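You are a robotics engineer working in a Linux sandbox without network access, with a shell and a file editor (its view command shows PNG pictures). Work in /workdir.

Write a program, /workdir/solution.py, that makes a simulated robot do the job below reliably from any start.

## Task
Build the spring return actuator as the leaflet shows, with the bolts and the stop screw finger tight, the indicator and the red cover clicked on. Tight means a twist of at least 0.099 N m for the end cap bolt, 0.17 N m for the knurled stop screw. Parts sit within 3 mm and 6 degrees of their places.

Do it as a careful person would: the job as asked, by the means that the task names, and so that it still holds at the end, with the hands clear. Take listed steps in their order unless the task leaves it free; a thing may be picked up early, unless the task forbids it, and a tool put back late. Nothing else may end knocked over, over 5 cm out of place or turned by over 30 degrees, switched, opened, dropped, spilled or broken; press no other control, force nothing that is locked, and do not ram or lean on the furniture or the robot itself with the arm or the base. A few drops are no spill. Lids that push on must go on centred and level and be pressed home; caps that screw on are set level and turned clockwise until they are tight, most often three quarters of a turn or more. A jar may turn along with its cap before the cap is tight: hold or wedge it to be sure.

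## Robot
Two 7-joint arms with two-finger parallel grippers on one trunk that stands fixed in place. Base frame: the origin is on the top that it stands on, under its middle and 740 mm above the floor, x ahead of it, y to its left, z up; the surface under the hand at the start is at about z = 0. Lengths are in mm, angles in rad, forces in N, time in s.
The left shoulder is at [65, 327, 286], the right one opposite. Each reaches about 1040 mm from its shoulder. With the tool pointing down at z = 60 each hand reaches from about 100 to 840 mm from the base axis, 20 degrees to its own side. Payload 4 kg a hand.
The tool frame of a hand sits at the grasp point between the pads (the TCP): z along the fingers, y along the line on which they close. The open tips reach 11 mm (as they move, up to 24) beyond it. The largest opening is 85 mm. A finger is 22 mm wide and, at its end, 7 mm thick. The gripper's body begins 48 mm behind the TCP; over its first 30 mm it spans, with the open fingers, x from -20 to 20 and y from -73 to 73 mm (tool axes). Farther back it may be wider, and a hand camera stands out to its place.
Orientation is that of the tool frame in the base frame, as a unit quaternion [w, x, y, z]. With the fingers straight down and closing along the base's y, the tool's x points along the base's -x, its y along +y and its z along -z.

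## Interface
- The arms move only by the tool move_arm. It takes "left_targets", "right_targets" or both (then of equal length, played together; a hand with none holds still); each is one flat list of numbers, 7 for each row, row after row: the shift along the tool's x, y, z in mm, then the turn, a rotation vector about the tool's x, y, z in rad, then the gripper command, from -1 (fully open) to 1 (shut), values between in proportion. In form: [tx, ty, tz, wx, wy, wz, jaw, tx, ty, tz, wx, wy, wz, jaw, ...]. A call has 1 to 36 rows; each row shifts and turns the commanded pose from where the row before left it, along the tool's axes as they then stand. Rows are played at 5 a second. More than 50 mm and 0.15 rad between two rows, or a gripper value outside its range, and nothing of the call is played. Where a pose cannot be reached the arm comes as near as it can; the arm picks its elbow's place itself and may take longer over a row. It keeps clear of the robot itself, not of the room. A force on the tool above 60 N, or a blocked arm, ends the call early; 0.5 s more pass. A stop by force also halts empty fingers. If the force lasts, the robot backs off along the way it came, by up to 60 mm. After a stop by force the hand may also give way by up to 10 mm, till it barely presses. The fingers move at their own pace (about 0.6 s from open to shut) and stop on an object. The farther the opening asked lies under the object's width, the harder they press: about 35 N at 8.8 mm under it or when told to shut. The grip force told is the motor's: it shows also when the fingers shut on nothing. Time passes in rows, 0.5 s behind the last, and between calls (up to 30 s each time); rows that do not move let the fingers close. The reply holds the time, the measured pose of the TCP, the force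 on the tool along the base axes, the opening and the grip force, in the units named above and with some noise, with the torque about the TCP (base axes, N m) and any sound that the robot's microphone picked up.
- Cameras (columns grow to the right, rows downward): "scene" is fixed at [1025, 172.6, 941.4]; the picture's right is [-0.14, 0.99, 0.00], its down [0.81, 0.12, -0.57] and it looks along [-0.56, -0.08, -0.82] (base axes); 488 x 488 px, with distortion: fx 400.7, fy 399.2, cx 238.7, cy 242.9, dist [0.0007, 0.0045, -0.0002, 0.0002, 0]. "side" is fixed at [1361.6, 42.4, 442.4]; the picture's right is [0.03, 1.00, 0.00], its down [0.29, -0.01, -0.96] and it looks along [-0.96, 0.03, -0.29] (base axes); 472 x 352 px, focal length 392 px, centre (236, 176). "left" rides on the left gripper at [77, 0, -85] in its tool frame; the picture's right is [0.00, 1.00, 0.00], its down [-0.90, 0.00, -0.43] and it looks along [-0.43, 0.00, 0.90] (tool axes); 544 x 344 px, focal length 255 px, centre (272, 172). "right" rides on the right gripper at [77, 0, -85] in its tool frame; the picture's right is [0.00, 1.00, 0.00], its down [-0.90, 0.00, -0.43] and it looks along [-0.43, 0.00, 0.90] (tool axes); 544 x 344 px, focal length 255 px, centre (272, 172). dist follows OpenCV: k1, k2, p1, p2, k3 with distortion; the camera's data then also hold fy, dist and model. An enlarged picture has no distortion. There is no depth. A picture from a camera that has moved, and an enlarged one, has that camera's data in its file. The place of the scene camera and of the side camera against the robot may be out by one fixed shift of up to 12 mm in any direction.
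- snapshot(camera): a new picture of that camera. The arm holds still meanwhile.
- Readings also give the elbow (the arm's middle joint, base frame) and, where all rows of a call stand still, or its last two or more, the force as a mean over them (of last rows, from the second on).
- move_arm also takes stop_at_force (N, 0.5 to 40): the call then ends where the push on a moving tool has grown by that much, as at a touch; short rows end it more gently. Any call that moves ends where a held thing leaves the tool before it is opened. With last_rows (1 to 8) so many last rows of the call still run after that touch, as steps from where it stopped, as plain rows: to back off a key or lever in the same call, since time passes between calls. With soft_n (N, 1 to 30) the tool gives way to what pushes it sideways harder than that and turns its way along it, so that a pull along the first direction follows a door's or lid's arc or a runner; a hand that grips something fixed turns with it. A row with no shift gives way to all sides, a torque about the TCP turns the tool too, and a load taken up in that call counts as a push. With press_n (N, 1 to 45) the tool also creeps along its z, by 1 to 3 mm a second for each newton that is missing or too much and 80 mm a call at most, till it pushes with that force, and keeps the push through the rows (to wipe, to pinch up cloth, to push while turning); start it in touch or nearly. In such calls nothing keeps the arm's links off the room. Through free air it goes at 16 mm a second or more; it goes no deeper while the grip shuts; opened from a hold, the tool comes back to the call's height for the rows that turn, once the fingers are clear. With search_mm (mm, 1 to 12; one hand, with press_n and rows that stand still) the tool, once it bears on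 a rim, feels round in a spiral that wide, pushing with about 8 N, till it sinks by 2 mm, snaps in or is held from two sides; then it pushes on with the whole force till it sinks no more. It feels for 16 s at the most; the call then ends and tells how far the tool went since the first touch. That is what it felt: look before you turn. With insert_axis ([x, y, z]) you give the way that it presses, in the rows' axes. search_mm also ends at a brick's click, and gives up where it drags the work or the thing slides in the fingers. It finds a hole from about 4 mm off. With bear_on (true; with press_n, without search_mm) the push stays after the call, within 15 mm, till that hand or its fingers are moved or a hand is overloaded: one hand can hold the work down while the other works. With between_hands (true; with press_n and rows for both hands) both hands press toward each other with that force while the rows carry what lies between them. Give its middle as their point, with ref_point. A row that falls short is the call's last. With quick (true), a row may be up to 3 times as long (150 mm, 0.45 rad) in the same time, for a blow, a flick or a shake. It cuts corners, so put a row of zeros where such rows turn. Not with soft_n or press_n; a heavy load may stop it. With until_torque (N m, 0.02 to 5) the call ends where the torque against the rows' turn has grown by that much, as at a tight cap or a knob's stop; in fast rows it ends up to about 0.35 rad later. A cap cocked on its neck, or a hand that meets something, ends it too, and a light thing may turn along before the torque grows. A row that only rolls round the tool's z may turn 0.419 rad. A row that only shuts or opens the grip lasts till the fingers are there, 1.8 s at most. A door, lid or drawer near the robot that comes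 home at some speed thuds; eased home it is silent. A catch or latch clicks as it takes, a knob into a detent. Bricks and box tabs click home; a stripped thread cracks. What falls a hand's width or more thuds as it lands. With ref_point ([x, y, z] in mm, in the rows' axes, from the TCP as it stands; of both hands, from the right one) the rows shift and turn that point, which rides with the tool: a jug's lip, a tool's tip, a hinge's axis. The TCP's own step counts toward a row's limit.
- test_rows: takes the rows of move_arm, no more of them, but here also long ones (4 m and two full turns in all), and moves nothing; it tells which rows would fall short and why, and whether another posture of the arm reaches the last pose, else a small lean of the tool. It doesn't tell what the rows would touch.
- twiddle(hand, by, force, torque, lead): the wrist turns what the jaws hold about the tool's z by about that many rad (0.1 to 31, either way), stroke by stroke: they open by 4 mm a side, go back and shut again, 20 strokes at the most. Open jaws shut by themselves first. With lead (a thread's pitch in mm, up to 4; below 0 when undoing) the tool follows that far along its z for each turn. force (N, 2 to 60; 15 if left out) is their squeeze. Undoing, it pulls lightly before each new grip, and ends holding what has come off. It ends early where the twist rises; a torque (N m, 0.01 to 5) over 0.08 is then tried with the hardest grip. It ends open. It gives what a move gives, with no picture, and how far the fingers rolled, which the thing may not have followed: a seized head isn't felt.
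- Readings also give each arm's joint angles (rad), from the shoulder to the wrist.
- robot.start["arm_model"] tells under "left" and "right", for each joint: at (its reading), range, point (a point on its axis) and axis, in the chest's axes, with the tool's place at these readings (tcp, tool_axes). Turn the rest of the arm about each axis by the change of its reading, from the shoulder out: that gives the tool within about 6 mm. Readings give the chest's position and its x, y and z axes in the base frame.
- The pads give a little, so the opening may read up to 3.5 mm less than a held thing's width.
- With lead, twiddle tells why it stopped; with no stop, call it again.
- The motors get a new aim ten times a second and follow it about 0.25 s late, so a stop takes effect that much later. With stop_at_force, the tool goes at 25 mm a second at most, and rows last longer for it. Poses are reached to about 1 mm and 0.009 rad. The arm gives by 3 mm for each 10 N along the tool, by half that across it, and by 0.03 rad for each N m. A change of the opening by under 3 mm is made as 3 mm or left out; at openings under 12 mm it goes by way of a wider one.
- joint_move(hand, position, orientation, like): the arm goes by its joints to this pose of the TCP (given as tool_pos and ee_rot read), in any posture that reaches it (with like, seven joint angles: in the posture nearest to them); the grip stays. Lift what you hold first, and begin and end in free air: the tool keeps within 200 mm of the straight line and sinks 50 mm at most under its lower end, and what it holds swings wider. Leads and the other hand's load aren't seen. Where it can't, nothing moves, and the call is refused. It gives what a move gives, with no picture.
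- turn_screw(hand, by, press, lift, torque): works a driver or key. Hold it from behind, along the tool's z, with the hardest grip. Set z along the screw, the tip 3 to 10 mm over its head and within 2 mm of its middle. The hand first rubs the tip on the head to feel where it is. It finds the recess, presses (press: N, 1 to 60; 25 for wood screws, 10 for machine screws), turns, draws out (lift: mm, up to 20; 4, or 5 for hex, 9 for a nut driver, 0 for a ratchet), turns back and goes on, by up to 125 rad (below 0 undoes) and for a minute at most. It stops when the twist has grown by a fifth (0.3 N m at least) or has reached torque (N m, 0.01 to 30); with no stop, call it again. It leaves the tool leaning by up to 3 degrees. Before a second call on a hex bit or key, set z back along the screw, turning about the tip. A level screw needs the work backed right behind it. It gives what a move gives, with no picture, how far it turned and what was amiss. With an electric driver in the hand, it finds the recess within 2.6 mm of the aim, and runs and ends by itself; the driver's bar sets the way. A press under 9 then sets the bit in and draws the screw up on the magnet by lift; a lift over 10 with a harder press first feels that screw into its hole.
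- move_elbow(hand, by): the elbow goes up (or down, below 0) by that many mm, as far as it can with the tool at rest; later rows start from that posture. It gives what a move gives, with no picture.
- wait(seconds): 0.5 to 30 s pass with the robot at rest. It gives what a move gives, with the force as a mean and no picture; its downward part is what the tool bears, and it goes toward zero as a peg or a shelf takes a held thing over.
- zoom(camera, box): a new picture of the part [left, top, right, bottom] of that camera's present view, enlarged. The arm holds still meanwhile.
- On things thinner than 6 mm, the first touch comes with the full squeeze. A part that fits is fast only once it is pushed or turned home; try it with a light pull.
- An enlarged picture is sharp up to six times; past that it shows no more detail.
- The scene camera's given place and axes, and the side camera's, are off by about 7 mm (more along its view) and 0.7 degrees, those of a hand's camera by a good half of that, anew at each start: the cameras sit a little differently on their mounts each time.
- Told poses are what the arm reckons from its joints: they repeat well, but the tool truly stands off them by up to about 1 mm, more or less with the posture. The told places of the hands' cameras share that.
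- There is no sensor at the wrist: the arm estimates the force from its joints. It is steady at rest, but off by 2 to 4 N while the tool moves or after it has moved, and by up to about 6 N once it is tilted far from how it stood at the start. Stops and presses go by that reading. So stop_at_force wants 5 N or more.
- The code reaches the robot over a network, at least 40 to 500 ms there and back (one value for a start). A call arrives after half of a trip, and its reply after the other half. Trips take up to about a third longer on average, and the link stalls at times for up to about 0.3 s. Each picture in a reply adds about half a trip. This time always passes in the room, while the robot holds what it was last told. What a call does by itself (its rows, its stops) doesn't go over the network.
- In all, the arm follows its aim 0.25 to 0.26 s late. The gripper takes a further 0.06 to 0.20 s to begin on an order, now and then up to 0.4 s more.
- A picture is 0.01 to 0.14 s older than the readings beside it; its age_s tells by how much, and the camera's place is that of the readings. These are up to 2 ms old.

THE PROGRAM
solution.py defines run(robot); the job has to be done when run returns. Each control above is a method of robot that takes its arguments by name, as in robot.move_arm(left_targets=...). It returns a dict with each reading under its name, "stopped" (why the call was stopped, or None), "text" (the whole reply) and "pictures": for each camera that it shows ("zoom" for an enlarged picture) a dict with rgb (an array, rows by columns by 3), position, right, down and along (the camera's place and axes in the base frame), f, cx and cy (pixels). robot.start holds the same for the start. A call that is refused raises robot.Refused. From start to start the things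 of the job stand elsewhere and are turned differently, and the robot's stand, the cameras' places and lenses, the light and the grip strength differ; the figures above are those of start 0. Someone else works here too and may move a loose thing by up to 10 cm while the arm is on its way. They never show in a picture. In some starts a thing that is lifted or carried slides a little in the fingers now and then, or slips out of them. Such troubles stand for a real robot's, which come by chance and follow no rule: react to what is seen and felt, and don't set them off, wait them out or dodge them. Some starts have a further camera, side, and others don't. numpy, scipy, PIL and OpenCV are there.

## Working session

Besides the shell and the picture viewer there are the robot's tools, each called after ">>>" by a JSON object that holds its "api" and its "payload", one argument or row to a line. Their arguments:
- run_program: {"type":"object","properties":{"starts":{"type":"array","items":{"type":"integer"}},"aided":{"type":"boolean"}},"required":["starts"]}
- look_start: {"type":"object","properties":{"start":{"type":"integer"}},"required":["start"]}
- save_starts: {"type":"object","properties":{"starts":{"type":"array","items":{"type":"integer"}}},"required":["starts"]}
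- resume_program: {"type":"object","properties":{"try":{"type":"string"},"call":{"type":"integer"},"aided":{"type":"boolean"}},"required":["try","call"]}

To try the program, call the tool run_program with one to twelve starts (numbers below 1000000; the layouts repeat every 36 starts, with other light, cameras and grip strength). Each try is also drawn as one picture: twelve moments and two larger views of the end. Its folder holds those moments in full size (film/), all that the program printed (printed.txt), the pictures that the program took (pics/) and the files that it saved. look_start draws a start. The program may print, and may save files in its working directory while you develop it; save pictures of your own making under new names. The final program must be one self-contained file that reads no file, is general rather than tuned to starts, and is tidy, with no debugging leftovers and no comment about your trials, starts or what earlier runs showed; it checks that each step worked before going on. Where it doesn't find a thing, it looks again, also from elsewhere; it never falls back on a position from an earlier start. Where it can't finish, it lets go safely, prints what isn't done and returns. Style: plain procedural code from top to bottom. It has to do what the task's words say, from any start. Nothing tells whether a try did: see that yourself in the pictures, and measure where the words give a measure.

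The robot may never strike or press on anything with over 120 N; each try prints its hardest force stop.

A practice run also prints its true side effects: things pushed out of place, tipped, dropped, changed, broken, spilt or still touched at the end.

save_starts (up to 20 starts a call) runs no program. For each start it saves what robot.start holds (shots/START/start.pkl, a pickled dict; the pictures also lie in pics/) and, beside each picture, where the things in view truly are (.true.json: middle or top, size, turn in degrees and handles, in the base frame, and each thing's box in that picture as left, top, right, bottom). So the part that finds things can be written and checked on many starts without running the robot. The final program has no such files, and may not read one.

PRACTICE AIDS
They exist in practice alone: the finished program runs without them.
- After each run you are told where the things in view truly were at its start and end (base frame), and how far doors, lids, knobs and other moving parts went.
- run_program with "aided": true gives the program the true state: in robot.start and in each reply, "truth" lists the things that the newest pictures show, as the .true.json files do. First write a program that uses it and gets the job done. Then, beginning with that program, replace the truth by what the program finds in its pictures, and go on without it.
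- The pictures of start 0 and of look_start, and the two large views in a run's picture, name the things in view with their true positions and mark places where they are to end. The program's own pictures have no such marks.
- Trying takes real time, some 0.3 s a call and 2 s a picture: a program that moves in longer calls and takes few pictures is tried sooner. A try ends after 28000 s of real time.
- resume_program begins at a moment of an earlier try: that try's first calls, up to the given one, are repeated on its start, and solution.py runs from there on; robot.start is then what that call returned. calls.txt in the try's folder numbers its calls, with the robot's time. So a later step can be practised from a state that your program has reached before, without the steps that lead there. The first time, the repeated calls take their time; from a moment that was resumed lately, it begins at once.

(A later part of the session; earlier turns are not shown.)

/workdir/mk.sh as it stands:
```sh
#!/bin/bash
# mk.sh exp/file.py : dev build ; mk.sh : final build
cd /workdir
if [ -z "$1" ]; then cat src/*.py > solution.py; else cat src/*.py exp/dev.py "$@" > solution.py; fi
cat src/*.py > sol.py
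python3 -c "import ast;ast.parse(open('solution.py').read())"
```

```bash
cd /workdir && cat src/10_base.py src/20_shapes.py
```

```text
import functools

import cv2
import numpy as np
from scipy import ndimage
from scipy.optimize import least_squares
from scipy.spatial.transform import Rotation

# ---------------------------------------------------------------- geometry

EX, EY, EZ = np.eye(3)
S = {}  # what the program knows: newest readings, calibration, places of things


class Trouble(Exception):
    """A step that could not be done."""


def vec(*values):
    return np.array(values, float)


def unit(v):
    return np.asarray(v, float) / np.linalg.norm(v)


def turn(rotvec):
    return cv2.Rodrigues(np.asarray(rotvec, float))[0]


def rotvec(R):
    return Rotation.from_matrix(R).as_rotvec()


def about(axis, degrees):
    return turn(axis * np.radians(degrees))


def heading(degrees):
    return about(EZ, degrees) @ EX


def azimuth(v):
    return np.degrees(np.arctan2(v[1], v[0]))


def angle_between(a, b):
    return np.degrees(np.arccos(np.clip(unit(a) @ unit(b), -1, 1)))


def wrap(angle, period=360.0):
    return (angle + period / 2) % period - period / 2


def frame(z, x):
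    """Axes with the given z, and x as near the given one as can be."""
    z = unit(z)
    x = unit(x - z * (x @ z))
    return np.column_stack([x, np.cross(z, x), z])


def compose(a, b):
    return a[0] + a[1] @ b[0], a[1] @ b[1]


def inverse(a):
    return -a[1].T @ a[0], a[1].T


def moved(pose, shift):
    return pose[0] + shift, pose[1]


def tool_down(az, lean=0.0):
    """Fingers down, the camera's side towards az; a lean points the fingers away from that side."""
    return frame(-EZ, heading(az)) @ about(EY, -lean)


# ---------------------------------------------------------------- the arms

SHOULDER = {"left": vec(60, 330, 285.6), "right": vec(60, -330, 285.6)}
JOINT_SIGNS = {"left": vec(-1, 1, 1, 1, 1, 1, 1), "right": vec(1, 1, -1, 1, -1, 1, -1)}
JOINT_LIMITS = vec(3.054, 2.199, 3.054, 2.53, 3.054, 2.042, 3.054)
UPPER_ARM, FOREARM, HAND_LENGTH = 420.8, 314.4, 309.5
CAMERA_PLACE, CAMERA_AXIS = vec(77, 0, -84), unit([-0.431, 0, 0.902])


def arm_points(hand, joints):
    """Elbow, wrist and tool pose at these joint angles."""
    R, reached = np.eye(3), [SHOULDER[hand]]
    for k, angle in enumerate(JOINT_SIGNS[hand] * joints):
        R = R @ turn((EY if k % 2 else EZ) * angle)
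        if k % 2:
            reached.append(reached[-1] + R[:, 2] * (UPPER_ARM, FOREARM, HAND_LENGTH)[k // 2])
    return reached[1], reached[2], (reached[3], R @ about(EZ, 180))


def postures(hand, pose, swivels=(0, -15, 15, -30, 30, -45, 45, -60, 60)):
    """Elbow-up postures that reach a pose, as (cost, joint angles), best first."""
    span = pose[0] - pose[1][:, 2] * HAND_LENGTH - SHOULDER[hand]
    d = np.linalg.norm(span)
    if not 270 < d < UPPER_ARM + FOREARM - 8:
        return []
    along = (UPPER_ARM ** 2 - FOREARM ** 2 + d * d) / (2 * d)
    out = np.sqrt(UPPER_ARM ** 2 - along ** 2)
    up = frame(span, EZ)[:, 0]
    found = []
    for swivel in swivels:
        upper = span / d * along + about(span / d, swivel) @ up * out
        lean = np.arccos(upper[2] / UPPER_ARM)
        first = np.arctan2(upper[1], upper[0])
        if upper[:2] @ span[:2] < 0:
            first, lean = wrap(first + np.pi, 2 * np.pi), -lean
        R = turn(EZ * first) @ turn(EY * lean)
        fore = R.T @ (span - upper)
        third, fourth = np.arctan2(fore[1], fore[0]), np.arccos(fore[2] / FOREARM)
        W = (R @ turn(EZ * third) @ turn(EY * fourth)).T @ pose[1] @ about(EZ, 180)
        for flip in (1, -1):
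            joints = JOINT_SIGNS[hand] * vec(
                first, lean, third, fourth, np.arctan2(flip * W[1, 2], flip * W[0, 2]),
                flip * np.arccos(np.clip(W[2, 2], -1, 1)), np.arctan2(flip * W[2, 1], -flip * W[2, 0]))
            room = JOINT_LIMITS - np.abs(joints)
            if room.min() > 0.06:
                cost = (swivel / 40) ** 2 + np.sum(np.maximum(0, 0.4 - room) ** 2) * 20
                cost += 0.3 * joints[4] ** 2 + 8 * max(0, 0.45 - abs(joints[5])) + 8 * max(0, 0.55 - fourth)
                found.append((cost, joints))
    return sorted(found, key=lambda entry: entry[0])


def reach_cost(hand, pose):
    found = postures(hand, pose)
    return found[0][0] if found else np.inf


def call(name, **arguments):
    reply = getattr(S["robot"], name)(**arguments)
    S["now"].update({key: value for key, value in reply.items() if key != "pictures"})
    return reply


def tool(hand):
    w, x, y, z = S["now"][hand + "_ee_rot"]
    return vec(*S["now"][hand + "_tool_pos"]), Rotation.from_quat([x, y, z, w]).as_matrix()


def opening(hand):
    return S["now"][hand + "_width"]


def force(hand):
    return vec(*S["now"][hand + "_ft_force"])


def joint_angles(hand):
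    return vec(*S["now"][hand + "_joint angles"])


def tip_reach(width):
    """How far the finger tips stand beyond the TCP at an opening."""
    return np.sqrt(57.5 ** 2 - (width / 2 - 5.5) ** 2) - 33.0


def rows_between(start, end, step=45.0, twist=0.14):
    spin = rotvec(start[1].T @ end[1])
    n = int(max(1, np.ceil(np.linalg.norm(end[0] - start[0]) / step), np.ceil(np.linalg.norm(spin) / twist)))
    return [[*((start[1] @ turn(spin * k / n)).T @ (end[0] - start[0]) / n), *(spin / n)] for k in range(n)]


def play(hand, rows, **options):
    """Plays rows, and keeps track of the commanded pose."""
    for first in range(0, len(rows), 36):
        some = rows[first:first + 36]
        flat = [float(value) for row in some for value in (*row, S["jaw"][hand])]
        reply = call("move_arm", **{hand + "_targets": flat}, **options)
        for row in some:
            S["aim"][hand] = compose(S["aim"][hand], (vec(*row[:3]), turn(row[3:])))
        if reply["stopped"] or "press_n" in options or "soft_n" in options:
            S["aim"][hand] = tool(hand)
        if reply["stopped"]:
            break
    return reply


def line(hand, *poses, step=45.0, **options):
    """Moves the tool in straight lines through the poses."""
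    rows, here = [], S["aim"][hand]
    for pose in poses:
        rows += rows_between(here, pose, step)
        here = pose
    return play(hand, rows, **options)


def set_jaws(hand, width):
    """Drives the fingers to an opening; at 0 they grip with their whole force."""
    S["jaw"][hand] = float(np.clip(1 - 2 * width / 85, -1, 1))
    return play(hand, [[0] * 6])


def by_joints(hand, pose, joints):
    x, y, z, w = Rotation.from_matrix(pose[1]).as_quat().tolist()
    reply = call("joint_move", hand=hand, position=pose[0].tolist(), orientation=[w, x, y, z], like=joints.tolist())
    S["aim"][hand] = tool(hand) if reply["stopped"] else pose
    return reply

# ---------------------------------------------------------------- shapes

def shape(steps=(), holes=(), boxes=(), rings=(), lines=(), solids=(), tube=None, core=(), bevel=1.2, spacing=1.5):
    """A thing's solids and edges, in its own frame.

    Steps are cylinders (z0, z1, r) on the z axis, holes (x, y, z, r, +1 or -1 as they open up or down), boxes
    (low corner, high corner, corner radius), rings (z, r), and a tube is (r, thickness). Solids are further boxes
    that show no edges. Core points lie inside the thing's coloured bulk.
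    """
    circles, lines = [(0, 0, z, r) for z, r in rings], list(lines)
    for z0, z1, r in steps:
        for z, inward in ((z0, 1), (z1, -1)):
            wider = max((other[2] for other in steps if z in other[:2] and other[2] != r), default=0)
            if wider > r + 1:
                circles.append((0, 0, z, r))
            else:
                circles += [(0, 0, z + inward * bevel, r), (0, 0, z, r - bevel)]
    for x, y, z, r, facing in holes:
        circles += [(x, y, z, r + bevel * 0.85), (x, y, z - facing * bevel * 0.85, r)]
    for (x0, y0, z0), (x1, y1, z1), corner in boxes:
        for z in (z0, z1) if z1 - z0 > 12 else (z1,):
            lines += [((x0 + corner, y, z), (x1 - corner, y, z)) for y in (y0, y1)]
            lines += [((x, y0 + corner, z), (x, y1 - corner, z)) for x in (x0, x1)]
        if corner == 0:
            lines += [((x, y, z0), (x, y, z1)) for x in (x0, x1) for y in (y0, y1)]
    points, tangents = [np.zeros((0, 3))], [np.zeros((0, 3))]
    for x, y, z, r in circles:
        a = np.linspace(0, 2 * np.pi, max(20, int(2 * np.pi * r / spacing)), endpoint=False)
        points.append(np.column_stack([x + r * np.cos(a), y + r * np.sin(a), np.full_like(a, z)]))
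        tangents.append(np.column_stack([-np.sin(a), np.cos(a), 0 * a]))
    for a, b in lines:
        a, b = vec(*a), vec(*b)
        n = max(2, int(np.linalg.norm(b - a) / spacing))
        points.append(a + np.outer((np.arange(n) + 0.5) / n, b - a))
        tangents.append(np.tile(unit(b - a), (n, 1)))
    form = {"points": np.concatenate(points), "tangents": np.concatenate(tangents), "steps": list(steps),
            "holes": list(holes), "boxes": [(vec(*box[0]), vec(*box[1])) for box in (*boxes, *solids)],
            "tube": tube, "core": vec(*core), "bevel": bevel, "spacing": spacing}
    form["skin"] = np.concatenate([form["points"], circle(tube[0], 90) if tube else np.zeros((0, 3))])
    form["size"] = max([np.linalg.norm(form["skin"], axis=1).max(initial=0) + 3]
                       + [np.linalg.norm(np.maximum(np.abs(lo), np.abs(hi))) for lo, hi in form["boxes"]])
    return form


def circle(r, n, z=0.0, first=0.0):
    return np.array([r * heading(first + 360 * k / n) + z * EZ for k in range(n)])


def box_distance(over):
    """Distance from a box, given by how much a point overshoots it along each axis."""
    return np.linalg.norm(np.maximum(over, 0), axis=-1) + np.minimum(over.max(-1), 0)


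def distance(form, pose, X):
    """How far points lie from the solids of a thing (below 0 inside them)."""
    P = (X - pose[0]) @ pose[1]
    out = np.hypot(P[..., 0], P[..., 1])
    gaps = [box_distance(np.stack([out - r, np.abs(P[..., 2] - (z0 + z1) / 2) - (z1 - z0) / 2], -1))
            for z0, z1, r in form["steps"]]
    gaps += [box_distance(np.abs(P - (lo + hi) / 2) - (hi - lo) / 2) for lo, hi in form["boxes"]]
    if form["tube"]:
        gaps.append(np.hypot(out - form["tube"][0], P[..., 2]) - form["tube"][1] / 2)
    return np.min(gaps, axis=0)


def hidden(form, pose, X, eye):
    """Which of the points X the solids of a thing hide from the eye."""
    slack = 0.2 + 0.5 * form["bevel"]
    P = (X - pose[0]) @ pose[1]
    D = (eye - pose[0]) @ pose[1] - P
    D[np.abs(D) < 1e-9] = 1e-9
    hit = np.zeros(len(X), bool)
    a, b, c = (D[:, :2] ** 2).sum(1), (P[:, :2] * D[:, :2]).sum(1), (P[:, :2] ** 2).sum(1)
    for z0, z1, r in form["steps"]:
        low, high = (z0 + 0.1 - P[:, 2]) / D[:, 2], (z1 - 0.1 - P[:, 2]) / D[:, 2]
        square = b * b - a * (c - (r - 0.1) ** 2)
        root = np.sqrt(np.maximum(square, 0))
        enter = np.maximum((-b - root) / a, np.minimum(low, high))
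        leave = np.minimum((-b + root) / a, np.maximum(low, high))
        hit |= (square > 0) & ((np.minimum(leave, 1) - np.maximum(enter, 0)) * np.sqrt(a + D[:, 2] ** 2) > 2 * slack)
    for lo, hi in form["boxes"]:
        low, high = (lo + 0.1 - P) / D, (hi - 0.1 - P) / D
        enter, leave = np.minimum(low, high).max(1), np.maximum(low, high).min(1)
        hit |= (np.minimum(leave, 1) - np.maximum(enter, 0)) * np.linalg.norm(D, axis=1) > 2 * slack
    return hit


def slab(length, width, height, corner=5):
    return (-length / 2, -width / 2, 0), (length / 2, width / 2, height), corner


def shaft(*heights):
    return [(0, 0, z) for z in heights]


# Each part's z points back out of the assembly. The body's x points at the upper rack, its -y out of the side hole.
BOLT_PLACES = circle(36 * np.sqrt(2), 4, first=45)
POCKETS = circle(25, 6)
HEXAGON = circle(7.5, 6, first=30)
BODY_TOP, SHAFT_HEIGHT = 150.0, 100.0
FORMS = {
    "body": shape(boxes=[((-48, -48, 138), (48, 48, 150), 12)], solids=[((-48, -48, 0), (48, 48, 150))],
                  rings=[(154.8, 37.5), (155.1, 39.8)], holes=[(x, y, 150, 4.05, 1) for x, y, _ in BOLT_PLACES],
                  bevel=0.05),
    "side hole": shape(steps=[(-1, 0, 1)], holes=[(0, 0, 0, 13.3, 1)], bevel=1.0),
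    "pinion": shape([(-61, -31, 8.8), (-31, -1, 13), (-1, 18, 12.85), (18, 51, 8.8), (51, 61, 5.7)],
                    core=shaft(-55, -45, -35, 5, 12, 25, 35, 45)),
    "bush": shape([(-11, 0.5, 12.9), (0.5, 11, 16.7)], [(0, 0, 11, 9.1, 1), (0, 0, -11, 9.1, -1)],
                  core=[*circle(13, 6, 6), *circle(11, 6, -5)]),
    "collar": shape([(-4, 4, 14.7)], [(0, 0, 4, 9.1, 1), (0, 0, -4, 9.1, -1)], core=circle(12, 10)),
    "indicator": shape([(-8, 8, 18.7)], [(0, 0, -8, 6, -1)], core=circle(14, 10),
                       lines=[((-17, y, 8.2), (17, y, 8.2)) for y in (-2.75, 2.75)]),
    "piston": shape([(-16, 0, 37.1), (0, 16, 8)], [(x, y, 0, 8.5, 1) for x, y, _ in POCKETS],
                    [((16.6, -12.7, -66), (27, 12.7, -16), 0)], [(-8, 37.1), (-12, 37.1)], bevel=1.0, spacing=2.0,
                    core=[*circle(30, 6, -2, 30), *circle(14, 3, -2), (0, 0, 12), (22, 0, -35), (22, 0, -55)]),
    "spring": shape([(-19, 19, 7.8)], rings=[(-15.5, 7.8), (15.5, 7.8)], core=shaft(-14, -10, -6, -2, 2, 6, 10),
                    bevel=0.8),
    "seal": shape(tube=(42.6, 4.6), core=circle(42.6, 24), spacing=2.5),
    "end cap": shape([(36, 52, 14.8)], [(0, 0, 52, 11.2, 1), (0, 0, 50.5, 4.8, 1)]
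                     + [(x, y, 36, 4.2, 1) for x, y, _ in BOLT_PLACES], [slab(96, 96, 36, 12)],
                     core=[*circle(25, 6, 34), *circle(40, 4, 34)], spacing=2.0),
    "bolt": shape([(-50, 0, 3.6)], solids=[((-6.4, -3.7, 0), (6.4, 3.7, 10)), ((-3, -5.6, 0), (3, 5.6, 10))],
                  lines=[(a + z * EZ, b + z * EZ) for a, b in zip(HEXAGON, np.roll(HEXAGON, 1, 0)) for z in (0, 10)]
                  + [(a, a + 10 * EZ) for a in HEXAGON], core=[*circle(3, 4, 8), (0, 0, 3)], bevel=0.5, spacing=1.2),
    "washer": shape([(-1.5, 1.5, 10.8)], [(0, 0, 1.5, 5.4, 1), (0, 0, -1.5, 5.4, -1)], core=circle(8, 10), bevel=0.3),
    "stop screw": shape([(-29, 0, 4.7), (0, 12.6, 10.8)], core=[*shaft(-24, -16, -8), *circle(6, 5, 6)], bevel=0.8),
    "cover": shape([(0, 17, 13.9)], core=[*circle(8, 6, 10), (0, 0, 10)], bevel=1.5),
}
```

```bash
cd /workdir && cat src/30_vision.py src/40_motion.py exp/e8.py exp/dev.py
```

```text
# ---------------------------------------------------------------- pictures and outlines

def place_camera(pic, error):
    """Puts a picture's camera where it truly is: its told place, corrected by the calibration."""
    pic["at"], pic["axes"] = compose(pic["told"], (error[:3], turn(error[3:])))


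def picture(raw, error=np.zeros(6), fingers=()):
    U, _, Vt = np.linalg.svd(np.column_stack([raw["right"], raw["down"], raw["along"]]))
    pic = {"rgb": raw["rgb"].astype(np.float32), "told": (vec(*raw["position"]), U @ Vt), "f": raw["f"],
           "centre": vec(raw["cx"], raw["cy"]) - 0.5, "fingers": list(fingers), "slopes": {}}
    place_camera(pic, error)
    return pic


def project(pic, X):
    Y = (X - pic["at"]) @ pic["axes"]
    return Y[..., :2] / np.maximum(Y[..., 2:], 1.0) * pic["f"] + pic["centre"]


def rays(pic, uv):
    xy = (np.asarray(uv, float) - pic["centre"]) / pic["f"]
    return np.concatenate([xy, np.ones_like(xy[..., :1])], -1) @ pic["axes"].T


def on_level(pic, uv, z):
    d = rays(pic, uv)
    return pic["at"] + d * (z - pic["at"][2]) / d[..., 2:]


def inside(pic, uv, margin=0):
    height, width = pic["rgb"].shape[:2]
    return (uv.min(-1) >= margin) & (uv[..., 0] <= width - 1 - margin) & (uv[..., 1] <= height - 1 - margin)


def sample(image, uv):
    uv = np.asarray(uv, np.float32)
    flat = uv.reshape(-1, 2)
    padded = np.concatenate([flat, np.zeros((-len(flat) % 256, 2), np.float32)]).reshape(-1, 256, 2)
    values = cv2.remap(image, padded, None, cv2.INTER_LINEAR, borderMode=cv2.BORDER_REPLICATE)
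    return values.reshape(-1, *image.shape[2:])[:len(flat)].reshape(uv.shape[:-1] + image.shape[2:])


def slopes(pic, blur):
    """The colour structure tensor (xx, xy, yy) of a picture, evened out between dark and bright."""
    blur = round(float(blur) * 2) / 2
    if blur not in pic["slopes"]:
        smooth = cv2.GaussianBlur(np.sqrt(pic["rgb"] + 12) * 22, (0, 0), max(blur, 0.7))
        gx, gy = (cv2.Sobel(smooth, cv2.CV_32F, dx, 1 - dx) * max(blur, 1.0) / 8 for dx in (1, 0))
        pic["slopes"][blur] = np.dstack([(gx * gx).mean(2), (gx * gy).mean(2), (gy * gy).mean(2)])
    return pic["slopes"][blur]


def outline(form, pose, pic, blockers=()):
    """Points on the edges of a thing that a picture can show, and their directions, in the thing's own frame."""
    eye = (pic["at"] - pose[0]) @ pose[1]
    points, tangents = [form["points"]], [form["tangents"]]
    for z0, z1, r in form["steps"]:
        if z1 - z0 > 2.5 and np.hypot(*eye[:2]) > 2 * r:
            z = np.linspace(z0 + form["bevel"], z1 - form["bevel"], max(2, int((z1 - z0) / form["spacing"])))
            for side in (-1, 1):
                foot = r * heading(azimuth(eye) + side * np.degrees(np.arccos(r / np.hypot(*eye[:2]))))
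                points.append(foot + np.outer(z, EZ))
                tangents.append(np.tile(EZ, (len(z), 1)))
    if form["tube"]:
        middle, along = form["skin"], np.cross(EZ, form["skin"]) / form["tube"][0]
        across = np.cross(along, eye - middle)
        across *= form["tube"][1] / 2 / np.linalg.norm(across, axis=1)[:, None]
        points += [middle + across, middle - across]
        tangents += [along, along]
    points, tangents = np.concatenate(points), np.concatenate(tangents)
    X = points @ pose[1].T + pose[0]
    seen = inside(pic, project(pic, X), 3) & ~hidden(form, pose, X, pic["at"])
    for other, other_pose in [*pic["fingers"], *blockers]:
        seen &= ~hidden(other, other_pose, X, pic["at"])
    return points[seen], tangents[seen]


def traced(pic, pose, points, tangents):
    """Where outline points fall in a picture, the normals there, and the pixels to a millimetre."""
    X = points @ pose[1].T + pose[0]
    uv = project(pic, X)
    along = project(pic, X + 0.1 * tangents @ pose[1].T) - uv
    normal = along[:, ::-1] * (1, -1) / (np.linalg.norm(along, axis=1)[:, None] + 1e-9)
    return uv, normal, pic["f"] / np.maximum((X - pic["at"]) @ pic["axes"][:, 2], 1.0)


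def across_edge(tensor, normal):
    nx, ny = normal[..., 0], normal[..., 1]
    return tensor[..., 0] * nx * nx + 2 * tensor[..., 1] * nx * ny + tensor[..., 2] * ny * ny


def agreement(pic, uv, normal, blur):
    """From -1 to 1: how well the picture's edges run as the outline does."""
    tensor = sample(slopes(pic, blur), uv)
    total = tensor[..., 0] + tensor[..., 2]
    return (2 * across_edge(tensor, normal) - total) / (total + 16.0)


def nearest_edges(pic, uv, normal, reach):
    """How far along each normal the likeliest edge lies (pixels), and a weight for it."""
    steps = np.linspace(-1, 1, 21) * (reach + 1)
    tensor = sample(slopes(pic, max(1.0, min(reach / 5, 2.5))), uv[:, None] + steps[:, None] * normal[:, None])
    across = across_edge(tensor, normal[:, None])
    strength = np.sqrt(np.maximum(across, 0))
    left, mid, right = strength[:, :-2], strength[:, 1:-1], strength[:, 2:]
    aligned = (across > 0.8 * (tensor[..., 0] + tensor[..., 2]))[:, 1:-1]
    worth = np.where((mid >= left) & (mid > right) & aligned, mid ** 2 / (mid ** 2 + 12.0), 0)
    best = np.argmax(worth * mid ** 0.25 * np.exp(-0.8 * (steps[1:-1] / reach) ** 2), axis=1)
    at = np.arange(len(uv)), best
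    fine = 0.5 * (left[at] - right[at]) / np.minimum(left[at] - 2 * mid[at] + right[at], -1e-6)
    return steps[1:-1][best] + np.clip(fine, -0.5, 0.5) * (steps[1] - steps[0]), worth[at]


def freedom(shifts=(), turns=()):
    """The ways a pose may be off: shifts (mm) and turns (degrees), each as long as its likely error."""
    return np.array([[*s, 0, 0, 0] for s in shifts] + [[0, 0, 0, *np.radians(t)] for t in turns], float)


def nudged(pose, twist, centre):
    R = turn(twist[3:])
    return centre + R @ (pose[0] - centre) + twist[:3], R @ pose[1]


def fit_together(members, pics, free, reach=2.0, blockers=()):
    """Draws a rigid group of (form, pose) onto the edges in the pictures.

    Gives the first one's pose, and the share of the outline in sight that lies on an edge.
    """
    x, share, centre = np.zeros(len(free)), 0.0, members[0][1][0]
    for rounds, span in enumerate(np.geomspace(max(reach, 0.4), 0.3, 7)):
        if rounds in (0, 3):
            now = [(form, nudged(pose, x @ free, centre)) for form, pose in members]
            outlines = [[outline(form, pose, pic, [*blockers, *now[:k], *now[k + 1:]])
                         for k, (form, pose) in enumerate(now)] for pic in pics]
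        A, b, weights, fits = [], [], [], []
        for pic, seen in zip(pics, outlines):
            X = np.concatenate([points @ pose[1].T + pose[0] - centre for (points, _), (_, pose) in zip(seen, members)])
            along = np.concatenate([tangents @ pose[1].T for (_, tangents), (_, pose) in zip(seen, members)])
            if len(X) < 8:
                continue
            group, tried = (nudged((centre, np.eye(3)), x @ free, centre),
                            [nudged((centre, np.eye(3)), x @ free + way * 1e-3, centre) for way in free])
            uv, normal, scale = traced(pic, group, X, along)
            pixels = max(span * np.median(scale), 1.5)
            offset, weight = nearest_edges(pic, uv, normal, pixels)
            A.append(np.column_stack([((project(pic, X @ R.T + p) - uv) * normal).sum(1) * 1e3
                                      for p, R in tried]) / pixels)
            b.append(offset / pixels)
            weights.append(weight)
            fits.append(np.clip(2 * weight, 0, 1) * (np.abs(offset) < 0.75 * pixels))
        if not A:
            return members[0][1], 0.0
        A, b, weights = np.concatenate(A), np.concatenate(b), np.concatenate(weights)
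        share, step = float(np.concatenate(fits).mean()), np.zeros(len(free))
        for _ in range(5):
            w = weights / (1 + ((b - A @ step) / 0.4) ** 2) ** 2
            step = np.linalg.solve((A.T * w) @ A + np.eye(len(free)), (A.T * w) @ b - x)
        x += step
    return nudged(members[0][1], x @ free, centre), share


def fit(form, pose, pics, free, reach=2.0, blockers=()):
    return fit_together([(form, pose)], pics, free, reach, blockers)


def scan(form, poses, pic, ways, reach, blockers=(), step=None, points_used=200):
    """Tries each pose at a grid of shifts along two ways; gives (score, pose) for each, best first."""
    step = step or max(0.7, reach / 10)
    side = np.arange(-np.ceil(reach / step), np.ceil(reach / step) + 1) * step
    shifts = (side[:, None, None] * ways[0] + side[None, :, None] * ways[1]).reshape(-1, 3)
    found = []
    for pose in poses:
        points, tangents = outline(form, pose, pic, blockers)
        if len(points) < 8:
            continue
        keep = np.unique(np.linspace(0, len(points) - 1, points_used).astype(int))
        _, normal, scale = traced(pic, pose, points[keep], tangents[keep])
        uv = project(pic, points[keep] @ pose[1].T + pose[0] + shifts[:, None])
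        score = (agreement(pic, uv, normal, np.clip(0.45 * step * np.median(scale), 1, 5)) * inside(pic, uv)).mean(1)
        found.append((score.max(), moved(pose, shifts[score.argmax()])))
    return sorted(found, key=lambda entry: -entry[0])


def shoot(hand, box):
    """An enlarged picture of a part of a hand camera's view."""
    raw = call("zoom", camera=hand, box=[float(edge) for edge in box])["pictures"]["zoom"]
    pic = picture(raw, S["camera_error"][hand], [(hand_form(round(opening(hand))), tool(hand))])
    pic["hand"] = hand
    return pic


def look(hand, point, radius):
    """A picture of what lies within a radius of a point, as large as it can be had."""
    view, pose = S["view"][hand], compose(tool(hand), S["view"][hand]["mount"])
    pose = compose(pose, (S["camera_error"][hand][:3], turn(S["camera_error"][hand][3:])))
    x, y, depth = (point - pose[0]) @ pose[1]
    size, scale = view["size"], view["f"] / max(depth, 40)
    half = size / 2 * np.clip(2 * radius * scale / size[1], 1 / 5, 1)
    centre = np.clip(size / 2 + vec(x, y) * scale, half, size - half)
    return shoot(hand, [*(centre - half), *(centre + half)])


# ---------------------------------------------------------------- getting about

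FAR = 40.0  # gaps wider than this are not told apart
POSTS = [(shape([(0, 110, 52), (110, 900, 22)]), (np.zeros(3), np.eye(3)))] + [
    (shape([(0, 340, 52)]), (place * (1, 1, 0), np.eye(3))) for place in SHOULDER.values()]
REST = {"left": (vec(400, 500, 400), tool_down(300)), "right": (vec(330, -520, 380), tool_down(330))}


@functools.lru_cache(None)
def hand_form(width):
    """Boxes round the fingers and their links at an opening, in the tool frame; the pads come first."""
    tip, inner, outer = tip_reach(width), width / 2, 63 + 0.11 * width
    knuckle = inner + 31
    rows = [(11, inner, inner + 6.5, tip - 6, tip), (11, inner, inner + 13, tip - 40, tip - 6),
            (15, inner, 0.75 * knuckle + 0.25 * outer, tip - 62, tip - 40),
            (20, 0, 0.35 * knuckle + 0.65 * outer, tip - 80, tip - 62), (20, 0, outer, -105, tip - 80)]
    return shape(solids=[((-x, min(side * y0, side * y1), z0), (x, max(side * y0, side * y1), z1))
                         for x, y0, y1, z0, z1 in rows for side in (-1, 1)])


@functools.lru_cache(None)
def hand_balls(width):
    """Middles and radii of balls that cover the hand, its camera and the wrist."""
    fittings = [(vec(64, -14, -124), vec(100, 14, -86)), (vec(-53, -18, -124), vec(-30, 18, -86)),
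                (vec(30, -48, -168), vec(78, 48, -140))]
    balls = [(0, 0, -z, 42) for z in range(135, 320, 30)]
    for k, (lo, hi) in enumerate(hand_form(width)["boxes"] + fittings):
        spacing, radius = ((5.5, 0), (7.5, 0), (16, 3))[min(k // 2, 2)]
        grid = np.stack(np.meshgrid(*[np.linspace(a, b, int(np.ceil((b - a) / spacing)) + 1)
                                      for a, b in zip(lo, hi)]), -1).reshape(-1, 3)
        balls += [(*p, radius) for p in grid[((grid == lo) | (grid == hi)).any(1)]]
    return np.array(balls, float)


def form_of(thing):
    return thing.get("form") or FORMS[thing["kind"]]


def others(*left_out):
    """The shapes and poses of all known things but these."""
    return [(form_of(thing), thing["pose"]) for thing in S["things"] if all(thing is not out for out in left_out)]


def gaps(X, radii, obstacles):
    """For each set of balls, its gap to the bench and to each obstacle."""
    found = [np.minimum((X[..., 2] - S["bench"] - radii).min(-1), FAR)]
    for form, pose in obstacles + POSTS:
        near = ((X - pose[0]) ** 2).sum(-1) < (form["size"] + radii + FAR) ** 2
        gap = np.full(X.shape[:-1], FAR)
        if near.any():
            gap[near] = distance(form, pose, X[near]) - np.broadcast_to(radii, near.shape)[near]
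        found.append(gap.min(-1))
    return np.stack(found, -1)


def hand_gaps(poses, width, obstacles, load=None):
    """The gaps of the hand at each pose, with the thing that it holds (form, pose in the tool frame)."""
    balls = hand_balls(round(width))
    if load:
        skin = load[0]["skin"][::max(1, len(load[0]["skin"]) // 80)] @ load[1][1].T + load[1][0]
        balls = np.concatenate([balls, np.column_stack([skin, np.full(len(skin), 2.0)])])
    return gaps(np.array([balls[:, :3] @ R.T + p for p, R in poses]), balls[:, 3], obstacles)


def forearm_gap(hand, postures_tried):
    X = np.array([np.linspace(*arm_points(hand, joints)[:2], 9) for joints in postures_tried])
    return gaps(X, np.full(9, 50.0), others()).min()


def held_load(hand):
    held = S["held"][hand]
    return held and (FORMS[held["kind"]], held["in_hand"])


def between(start, end, share):
    return start[0] + (end[0] - start[0]) * share, start[1] @ turn(rotvec(start[1].T @ end[1]) * share)


def nearest_posture(hand, pose, joints):
    found = postures(hand, pose)
    return min(found, key=lambda entry: entry[0] + 3 * np.sum((entry[1] - joints) ** 2))[1] if found else None


def joint_route(hand, start, end):
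    """The postures to pass on a move by the joints, or None where it would come too near anything."""
    way = np.linspace(start, end, 25)
    poses = [arm_points(hand, joints)[2] for joints in way]
    wanted = np.minimum(8 + 4 * np.minimum(np.arange(25), np.arange(25)[::-1]), 24)
    if (hand_gaps(poses, opening(hand), others(), held_load(hand)).min(1) < wanted).any():
        return None
    if forearm_gap(hand, way[::2]) < 5:
        return None
    places = np.array([pose[0] for pose in poses])
    for stride in (24, 12, 8, 6):
        legs = [places[k:k + stride + 1] for k in range(0, 24, stride)]
        if all(np.linalg.norm(leg - np.linspace(leg[0], leg[-1], len(leg)), axis=1).max() < 140
               and leg[:, 2].min() > min(leg[0, 2], leg[-1, 2]) - 30 for leg in legs):
            return list(way[stride::stride])
    return None


def checked(reply):
    """Raises where a move through free air was cut short."""
    if reply["stopped"]:
        raise Trouble(f"a move was cut short ({reply['stopped']})")
    return reply


def travel(hand, goal, joints=None):
    """Takes the tool to a pose in free air, as low over the bench as is safe."""
    other = "right" if hand == "left" else "left"
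    if goal is not REST[hand] and np.linalg.norm(S["aim"][other][0] - REST[other][0]) > 30:
        travel(other, REST[other])
    start, now = S["aim"][hand], joint_angles(hand)
    found = postures(hand, goal)
    if not found:
        raise Trouble("a pose is out of reach")
    joints = found[0][1] if joints is None else nearest_posture(hand, goal, joints)
    straight = [between(start, goal, k / 10) for k in range(1, 11)]
    if np.abs(joints - now).max() < 0.7:
        if hand_gaps(straight, opening(hand), others(), held_load(hand))[:-2].min() > 12:
            return checked(line(hand, goal))
    rises = (0, 30, 60, 100, 150, 210, 280, 350)
    for first, last in sorted(((a, b) for a in rises for b in rises), key=lambda pair: 1.2 * pair[0] + pair[1]):
        up, down = moved(start, EZ * first), moved(goal, EZ * last)
        ends = nearest_posture(hand, up, now) if first else now, nearest_posture(hand, down, joints)
        if ends[0] is None or ends[1] is None or np.abs(ends[1] - joints).max() > 1.5:
            continue
        route = joint_route(hand, *ends)
        if route is None:
            continue
        if first:
            checked(line(hand, up))
            route = joint_route(hand, joint_angles(hand), ends[1]) or route
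        for passed in route[:-1]:
            checked(by_joints(hand, arm_points(hand, passed)[2], passed))
        reply = checked(by_joints(hand, down, route[-1]))
        return checked(line(hand, goal)) if last else reply
    raise Trouble("no clear way leads to a pose")


def view_pose(point, az, lean, away):
    """The tool pose from which the hand's camera looks at a point from so far away."""
    R = tool_down(az, lean)
    return point - R @ (CAMERA_PLACE + CAMERA_AXIS * away), R


def can_stand(hand, pose, width=85):
    found = postures(hand, pose)
    return (bool(found) and found[0][0] < 6 and hand_gaps([pose], width, others()).min() > 20
            and forearm_gap(hand, [found[0][1]]) > 10)


def begin(robot):
    S.clear()
    S.update(robot=robot, now={key: value for key, value in robot.start.items() if key != "pictures"},
             things=[], bench=0.0, jaw={}, aim={}, held={}, view={}, camera_error={}, calibrated=set())
    for hand in SHOULDER:
        pic = picture(robot.start["pictures"][hand])
        S["jaw"][hand], S["aim"][hand], S["held"][hand], S["camera_error"][hand] = -1.0, tool(hand), None, np.zeros(6)
        S["view"][hand] = {"mount": compose(inverse(tool(hand)), pic["told"]), "f": pic["f"],
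                           "size": vec(*pic["rgb"].shape[1::-1])}
def run(robot):
    begin(robot); t0=time.time(); h='left'
    p=[t for t in robot.start['truth'] if t['name']=='actuator pinion'][0]['centre']
    B=(vec(p[0],p[1],0)-about(EZ,45)@vec(160,-135,0),about(EZ,45))
    S['things']=[dict(kind='body',pose=B),dict(kind='x',form=shape(solids=[((-600,-300,0),(500,400,270))]),pose=B)]
    try:
        travel('right',REST['right'])
        for cam,az in (((700,200),315),((502,-5),315),((290,-215),315),((220,195),225)):
            R=tool_down(az); travel(h,(vec(*cam,420)-R@CAMERA_PLACE,R)); st(h,'station')
            shoot(h,(0,0,544,344))
            for x in (45,272):
                for y in (0,143): shoot(h,(x,y,x+227,y+143.5))
        S['things'][1]['form']=shape(solids=[((-100,140,0),(500,400,270))])
        for az,lean,d in ((225,0,190),(270,-20,300),(315,25,200),(0,-25,180),(45,0,190),(80,-15,260),(340,5,170)):
            P=view_pose(B[0]+EZ*150,az,lean,d)
            if can_stand(h,P): travel(h,P); look(h,B[0]+EZ*150,75); st(h,f'cal {az}',P)
            else: print('skip',az)
    finally:
        print(time.time()-t0); dump()

# ================= dev only
import pickle, time, sys
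np.set_printoptions(precision=2, suppress=True, linewidth=200)
_call = call
LOG = []
def call(name, **a):
    r = _call(name, **a)
    n = S['ncall'] = S.get('ncall', 0) + 1
    LOG.append(dict(n=n, name=name, args=a, text=r.get('text'), stopped=r.get('stopped'), truth=r.get('truth'), now={k: v for k, v in S['now'].items() if k not in ('arm_model', 'text', 'truth')}))
    return r
def dump():
    pickle.dump(LOG, open('log.pkl', 'wb'))
def st(h, tag='', want=None):
    p, R = tool(h)
    e = '' if want is None else f"err {p-want[0]} {rotvec(R@want[1].T)*1000}"
    print(f"[{S.get('ncall',0)}] {tag} t={S['now']['clock']} p={p} F={force(h)} w={opening(h)} q={joint_angles(h)} {e} {S['now'].get('stopped') or ''}")
def viewpose(P, az, lean, dist):
    R = tool_down(az, lean); return np.asarray(P, float) - R @ (CAMERA_PLACE + CAMERA_AXIS * dist), R
def rawzoom(h, z=3, c=(272, 172)):
    w, hh = 272 / z, 172 / z
    return call('zoom', camera=h, box=[c[0] - w, c[1] - hh, c[0] + w, c[1] + hh])['pictures']['zoom']
def jm(h, pose):
    f = postures(h, pose)
    if not f:
        print('unreachable', pose[0]); return False
    try:
        by_joints(h, pose, f[0][1])
    except S['robot'].Refused as e:
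        print('refused', e); return False
    return True
def side(P, z=6, cam='side'):
    raw = S['start_pics'][cam]; uv = project(picture(raw), np.asarray(P, float)); h, w = raw['rgb'].shape[:2]
    return call('zoom', camera=cam, box=[uv[0]-w/2/z, uv[1]-h/2/z, uv[0]+w/2/z, uv[1]+h/2/z])['pictures']['zoom']
def extra(r):
    t = [l for l in r['text'].split('\n') if not l.startswith(('left_', 'right_', 'chest', 'clock', 'left joints', 'right joints'))]
    if t: print('    >>', ' | '.join(t))
```

```bash
cd /workdir && ./mk.sh exp/e8.py && cat ana.py truth.py fake.py
```

```text
import pickle,json,glob,os,numpy as np,cv2
from PIL import Image
import sol
from sol import *
np.set_printoptions(precision=2, suppress=True, linewidth=200)
def rundir(n,start=None): return sorted(glob.glob(f'/workdir/runs/{n:03d}_*'))[0] if isinstance(n,int) else n
def loadlog(n): return pickle.load(open(rundir(n)+'/log.pkl','rb'))
def zooms(n): return sorted(glob.glob(rundir(n)+'/pics/*_zoom.png'),key=lambda f:int(os.path.basename(f).split('_')[0]))
def loadpic(f):
    p={k:(np.array(v) if isinstance(v,list) else v) for k,v in json.load(open(f[:-4]+'.json')).items()}
    p['rgb']=np.array(Image.open(f).convert('RGB')); return p
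def toolof(e,h='left'):
    w,x,y,z=e['now'][h+'_ee_rot']; return vec(*e['now'][h+'_tool_pos']),Rotation.from_quat([x,y,z,w]).as_matrix()
def picsof(n):
    L=[e for e in loadlog(n) if e['name']=='zoom']; Z=zooms(n); Z=Z[len(Z)-len(L):]
    return list(zip(L,Z))
def draw(pic,items,k=2,crop=None,color=(0,255,0),blockers=()):
    im=cv2.resize(np.clip(pic['rgb'],0,255).astype(np.uint8),None,fx=k,fy=k,interpolation=cv2.INTER_CUBIC)
    for form,pose in items:
        p,t=outline(form,pose,pic,blockers)
        if len(p)==0: continue
        uv=(project(pic,p@pose[1].T+pose[0])+0.5)*k-0.5
        for u,v in uv: cv2.circle(im,(int(round(u*16)),int(round(v*16))),12,color,-1,cv2.LINE_AA,4)
    if crop: im=im[crop[1]*k:crop[3]*k,crop[0]*k:crop[2]*k]
    return Image.fromarray(im)
def ortho(pic,pose,lo,hi,ppm,z=0,grid=5):
    "rectified view of plane z in the frame pose, with ticks"
    xs=np.arange(lo[0],hi[0],1/ppm); ys=np.arange(hi[1],lo[1],-1/ppm)
    P=np.dstack([*np.meshgrid(xs,ys),np.full((len(ys),len(xs)),z)])
    im=np.clip(sample(pic['rgb'],project(pic,P@pose[1].T+pose[0])),0,255).astype(np.uint8).copy()
    for x in np.arange(np.ceil(lo[0]/grid)*grid,hi[0],grid):
        u=int(round((x-lo[0])*ppm))
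        for y in np.arange(np.ceil(lo[1]/grid)*grid,hi[1],grid):
            v=int(round((hi[1]-y)*ppm)); cv2.circle(im,(u,v),1,(255,0,255),-1)
            if u<grid*ppm and y%(2*grid)==0: cv2.putText(im,f'{y:g}',(0,v),0,0.4,(0,255,0))
        if x%(2*grid)==0: cv2.putText(im,f'{x:g}',(u-8,im.shape[0]-3),0,0.4,(0,255,0))
    return Image.fromarray(im)
from mont import mont
def pic0(run,name):
    x=np.load('/workdir/cal0.npy'); return picture(loadpic(f'{rundir(run)}/pics/{name:03d}_zoom.png'),x[5:])
B0=(vec(364.87,201.35,0),about(EZ,45))
def inB(p,R=np.eye(3)): return compose(B0,(vec(*p),R))
def tri(pics,uvs):
    A=np.zeros((3,3)); b=np.zeros(3)
    for p,uv in zip(pics,uvs):
        d=unit(rays(p,uv)); M=np.eye(3)-np.outer(d,d); A+=M; b+=M@p['at']
    X=np.linalg.solve(A,b); return X
def toB(X): return (np.asarray(X)-B0[0])@B0[1]
def rzmap(pics,c,rs,zs,form=None,pose=None):
    a=np.linspace(0,2*np.pi,72,endpoint=False); out=np.zeros((len(zs),len(rs)))
    T=np.column_stack([-np.sin(a),np.cos(a),0*a])
    for i,z in enumerate(zs):
        X=np.stack([c[0]+rs[:,None]*np.cos(a),c[1]+rs[:,None]*np.sin(a),np.full((len(rs),72),z)],-1).reshape(-1,3)
        for p in pics:
            uv,n,_=traced(p,(np.zeros(3),np.eye(3)),X,np.tile(T,(len(rs),1)))
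            out[i]+=np.maximum(agreement(p,uv,n,1),0).reshape(len(rs),72).mean(1)/len(pics)
    mx=ndimage.maximum_filter(out,(9,5)); pk=sorted([(round(out[i,j],2),round(float(rs[j]),1),round(float(zs[i]),1)) for i,j in zip(*np.nonzero(out==mx))],reverse=True)
    return [tuple(map(float,p)) for p in pk[:10]]
import json,glob,numpy as np
def truth(s):
    T={}
    for f in glob.glob(f'/workdir/shots/{s}/pics/*.true.json'):
        for t in json.load(open(f))['things']: T[(t['name'],tuple(t['centre']))]=t
    T=list(T.values()); p=[t for t in T if t['name']=='actuator pinion'][0]
    a=np.radians(45);R=np.array([[np.cos(a),np.sin(a)],[-np.sin(a),np.cos(a)]])
    o=np.array(p['centre'][:2])-R.T@(160,-135)
    for t in T: t['B']=R@(np.array(t['centre'][:2])-o)
    return o,T
if __name__=='__main__':
  for s in range(20):
    o,T=truth(s)
    print(s,o.round(),' '.join(f"({t['B'][0]:.0f},{t['B'][1]:.0f},{t['centre'][2]:.0f}{'' if t['tilt']==0 else ' T%d'%t['tilt']})" for t in T if 'spring' in t['name']), '|',' '.join(f"{t['name'][9:12]}({t['B'][0]:.0f},{t['B'][1]:.0f},{t['centre'][2]:.0f} y{t['yaw']-45:.0f} T{t['tilt']})" for t in T if t['name'] in('actuator piston','actuator end cap')))
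  print(set(t['name'] for s in range(20) for t in truth(s)[1]))
"kinematic stand-in for the robot: no physics, blank pictures"
import pickle,numpy as np,sol
from scipy.spatial.transform import Rotation
class Fake:
    class Refused(Exception): pass
    def __init__(s,start,m):
        s.m=m; s.start=pickle.load(open(f'/workdir/shots/{start}/start.pkl','rb')); s.now={k:v for k,v in s.start.items() if k!='pictures'}; s.t=0
    def put(s,h,pose,q):
        x,y,z,w=Rotation.from_matrix(pose[1]).as_quat(); s.now.update({h+'_tool_pos':list(pose[0]),h+'_ee_rot':[w,x,y,z],h+'_joint angles':list(q)})
    def rep(s,**k): s.now['clock']=round(s.t,1); return {**s.now,'stopped':None,'text':'','pictures':{},**k}
    def joint_move(s,hand,position,orientation,like):
        w,x,y,z=orientation; s.t+=1+3*np.abs(np.array(like)-s.now[hand+'_joint angles']).max(); s.put(hand,(np.array(position),Rotation.from_quat([x,y,z,w]).as_matrix()),like); return s.rep()
    def move_arm(s,**a):
        m=s.m; h='left' if 'left_targets' in a else 'right'; P=m.tool(h); rows=np.reshape(a[h+'_targets'],(-1,7))
        for r in rows: P=m.compose(P,(r[:3],m.turn(r[3:6])))
        q=m.nearest_posture(h,P,m.joint_angles(h)); assert q is not None,P
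        s.put(h,P,q); s.now[h+'_width']=(1-rows[-1,6])*42.5; s.t+=0.6+0.2*len(rows); return s.rep()
    def zoom(s,camera,box): s.t+=.3; return s.rep(pictures={'zoom':s.start['pictures'][camera]})
```

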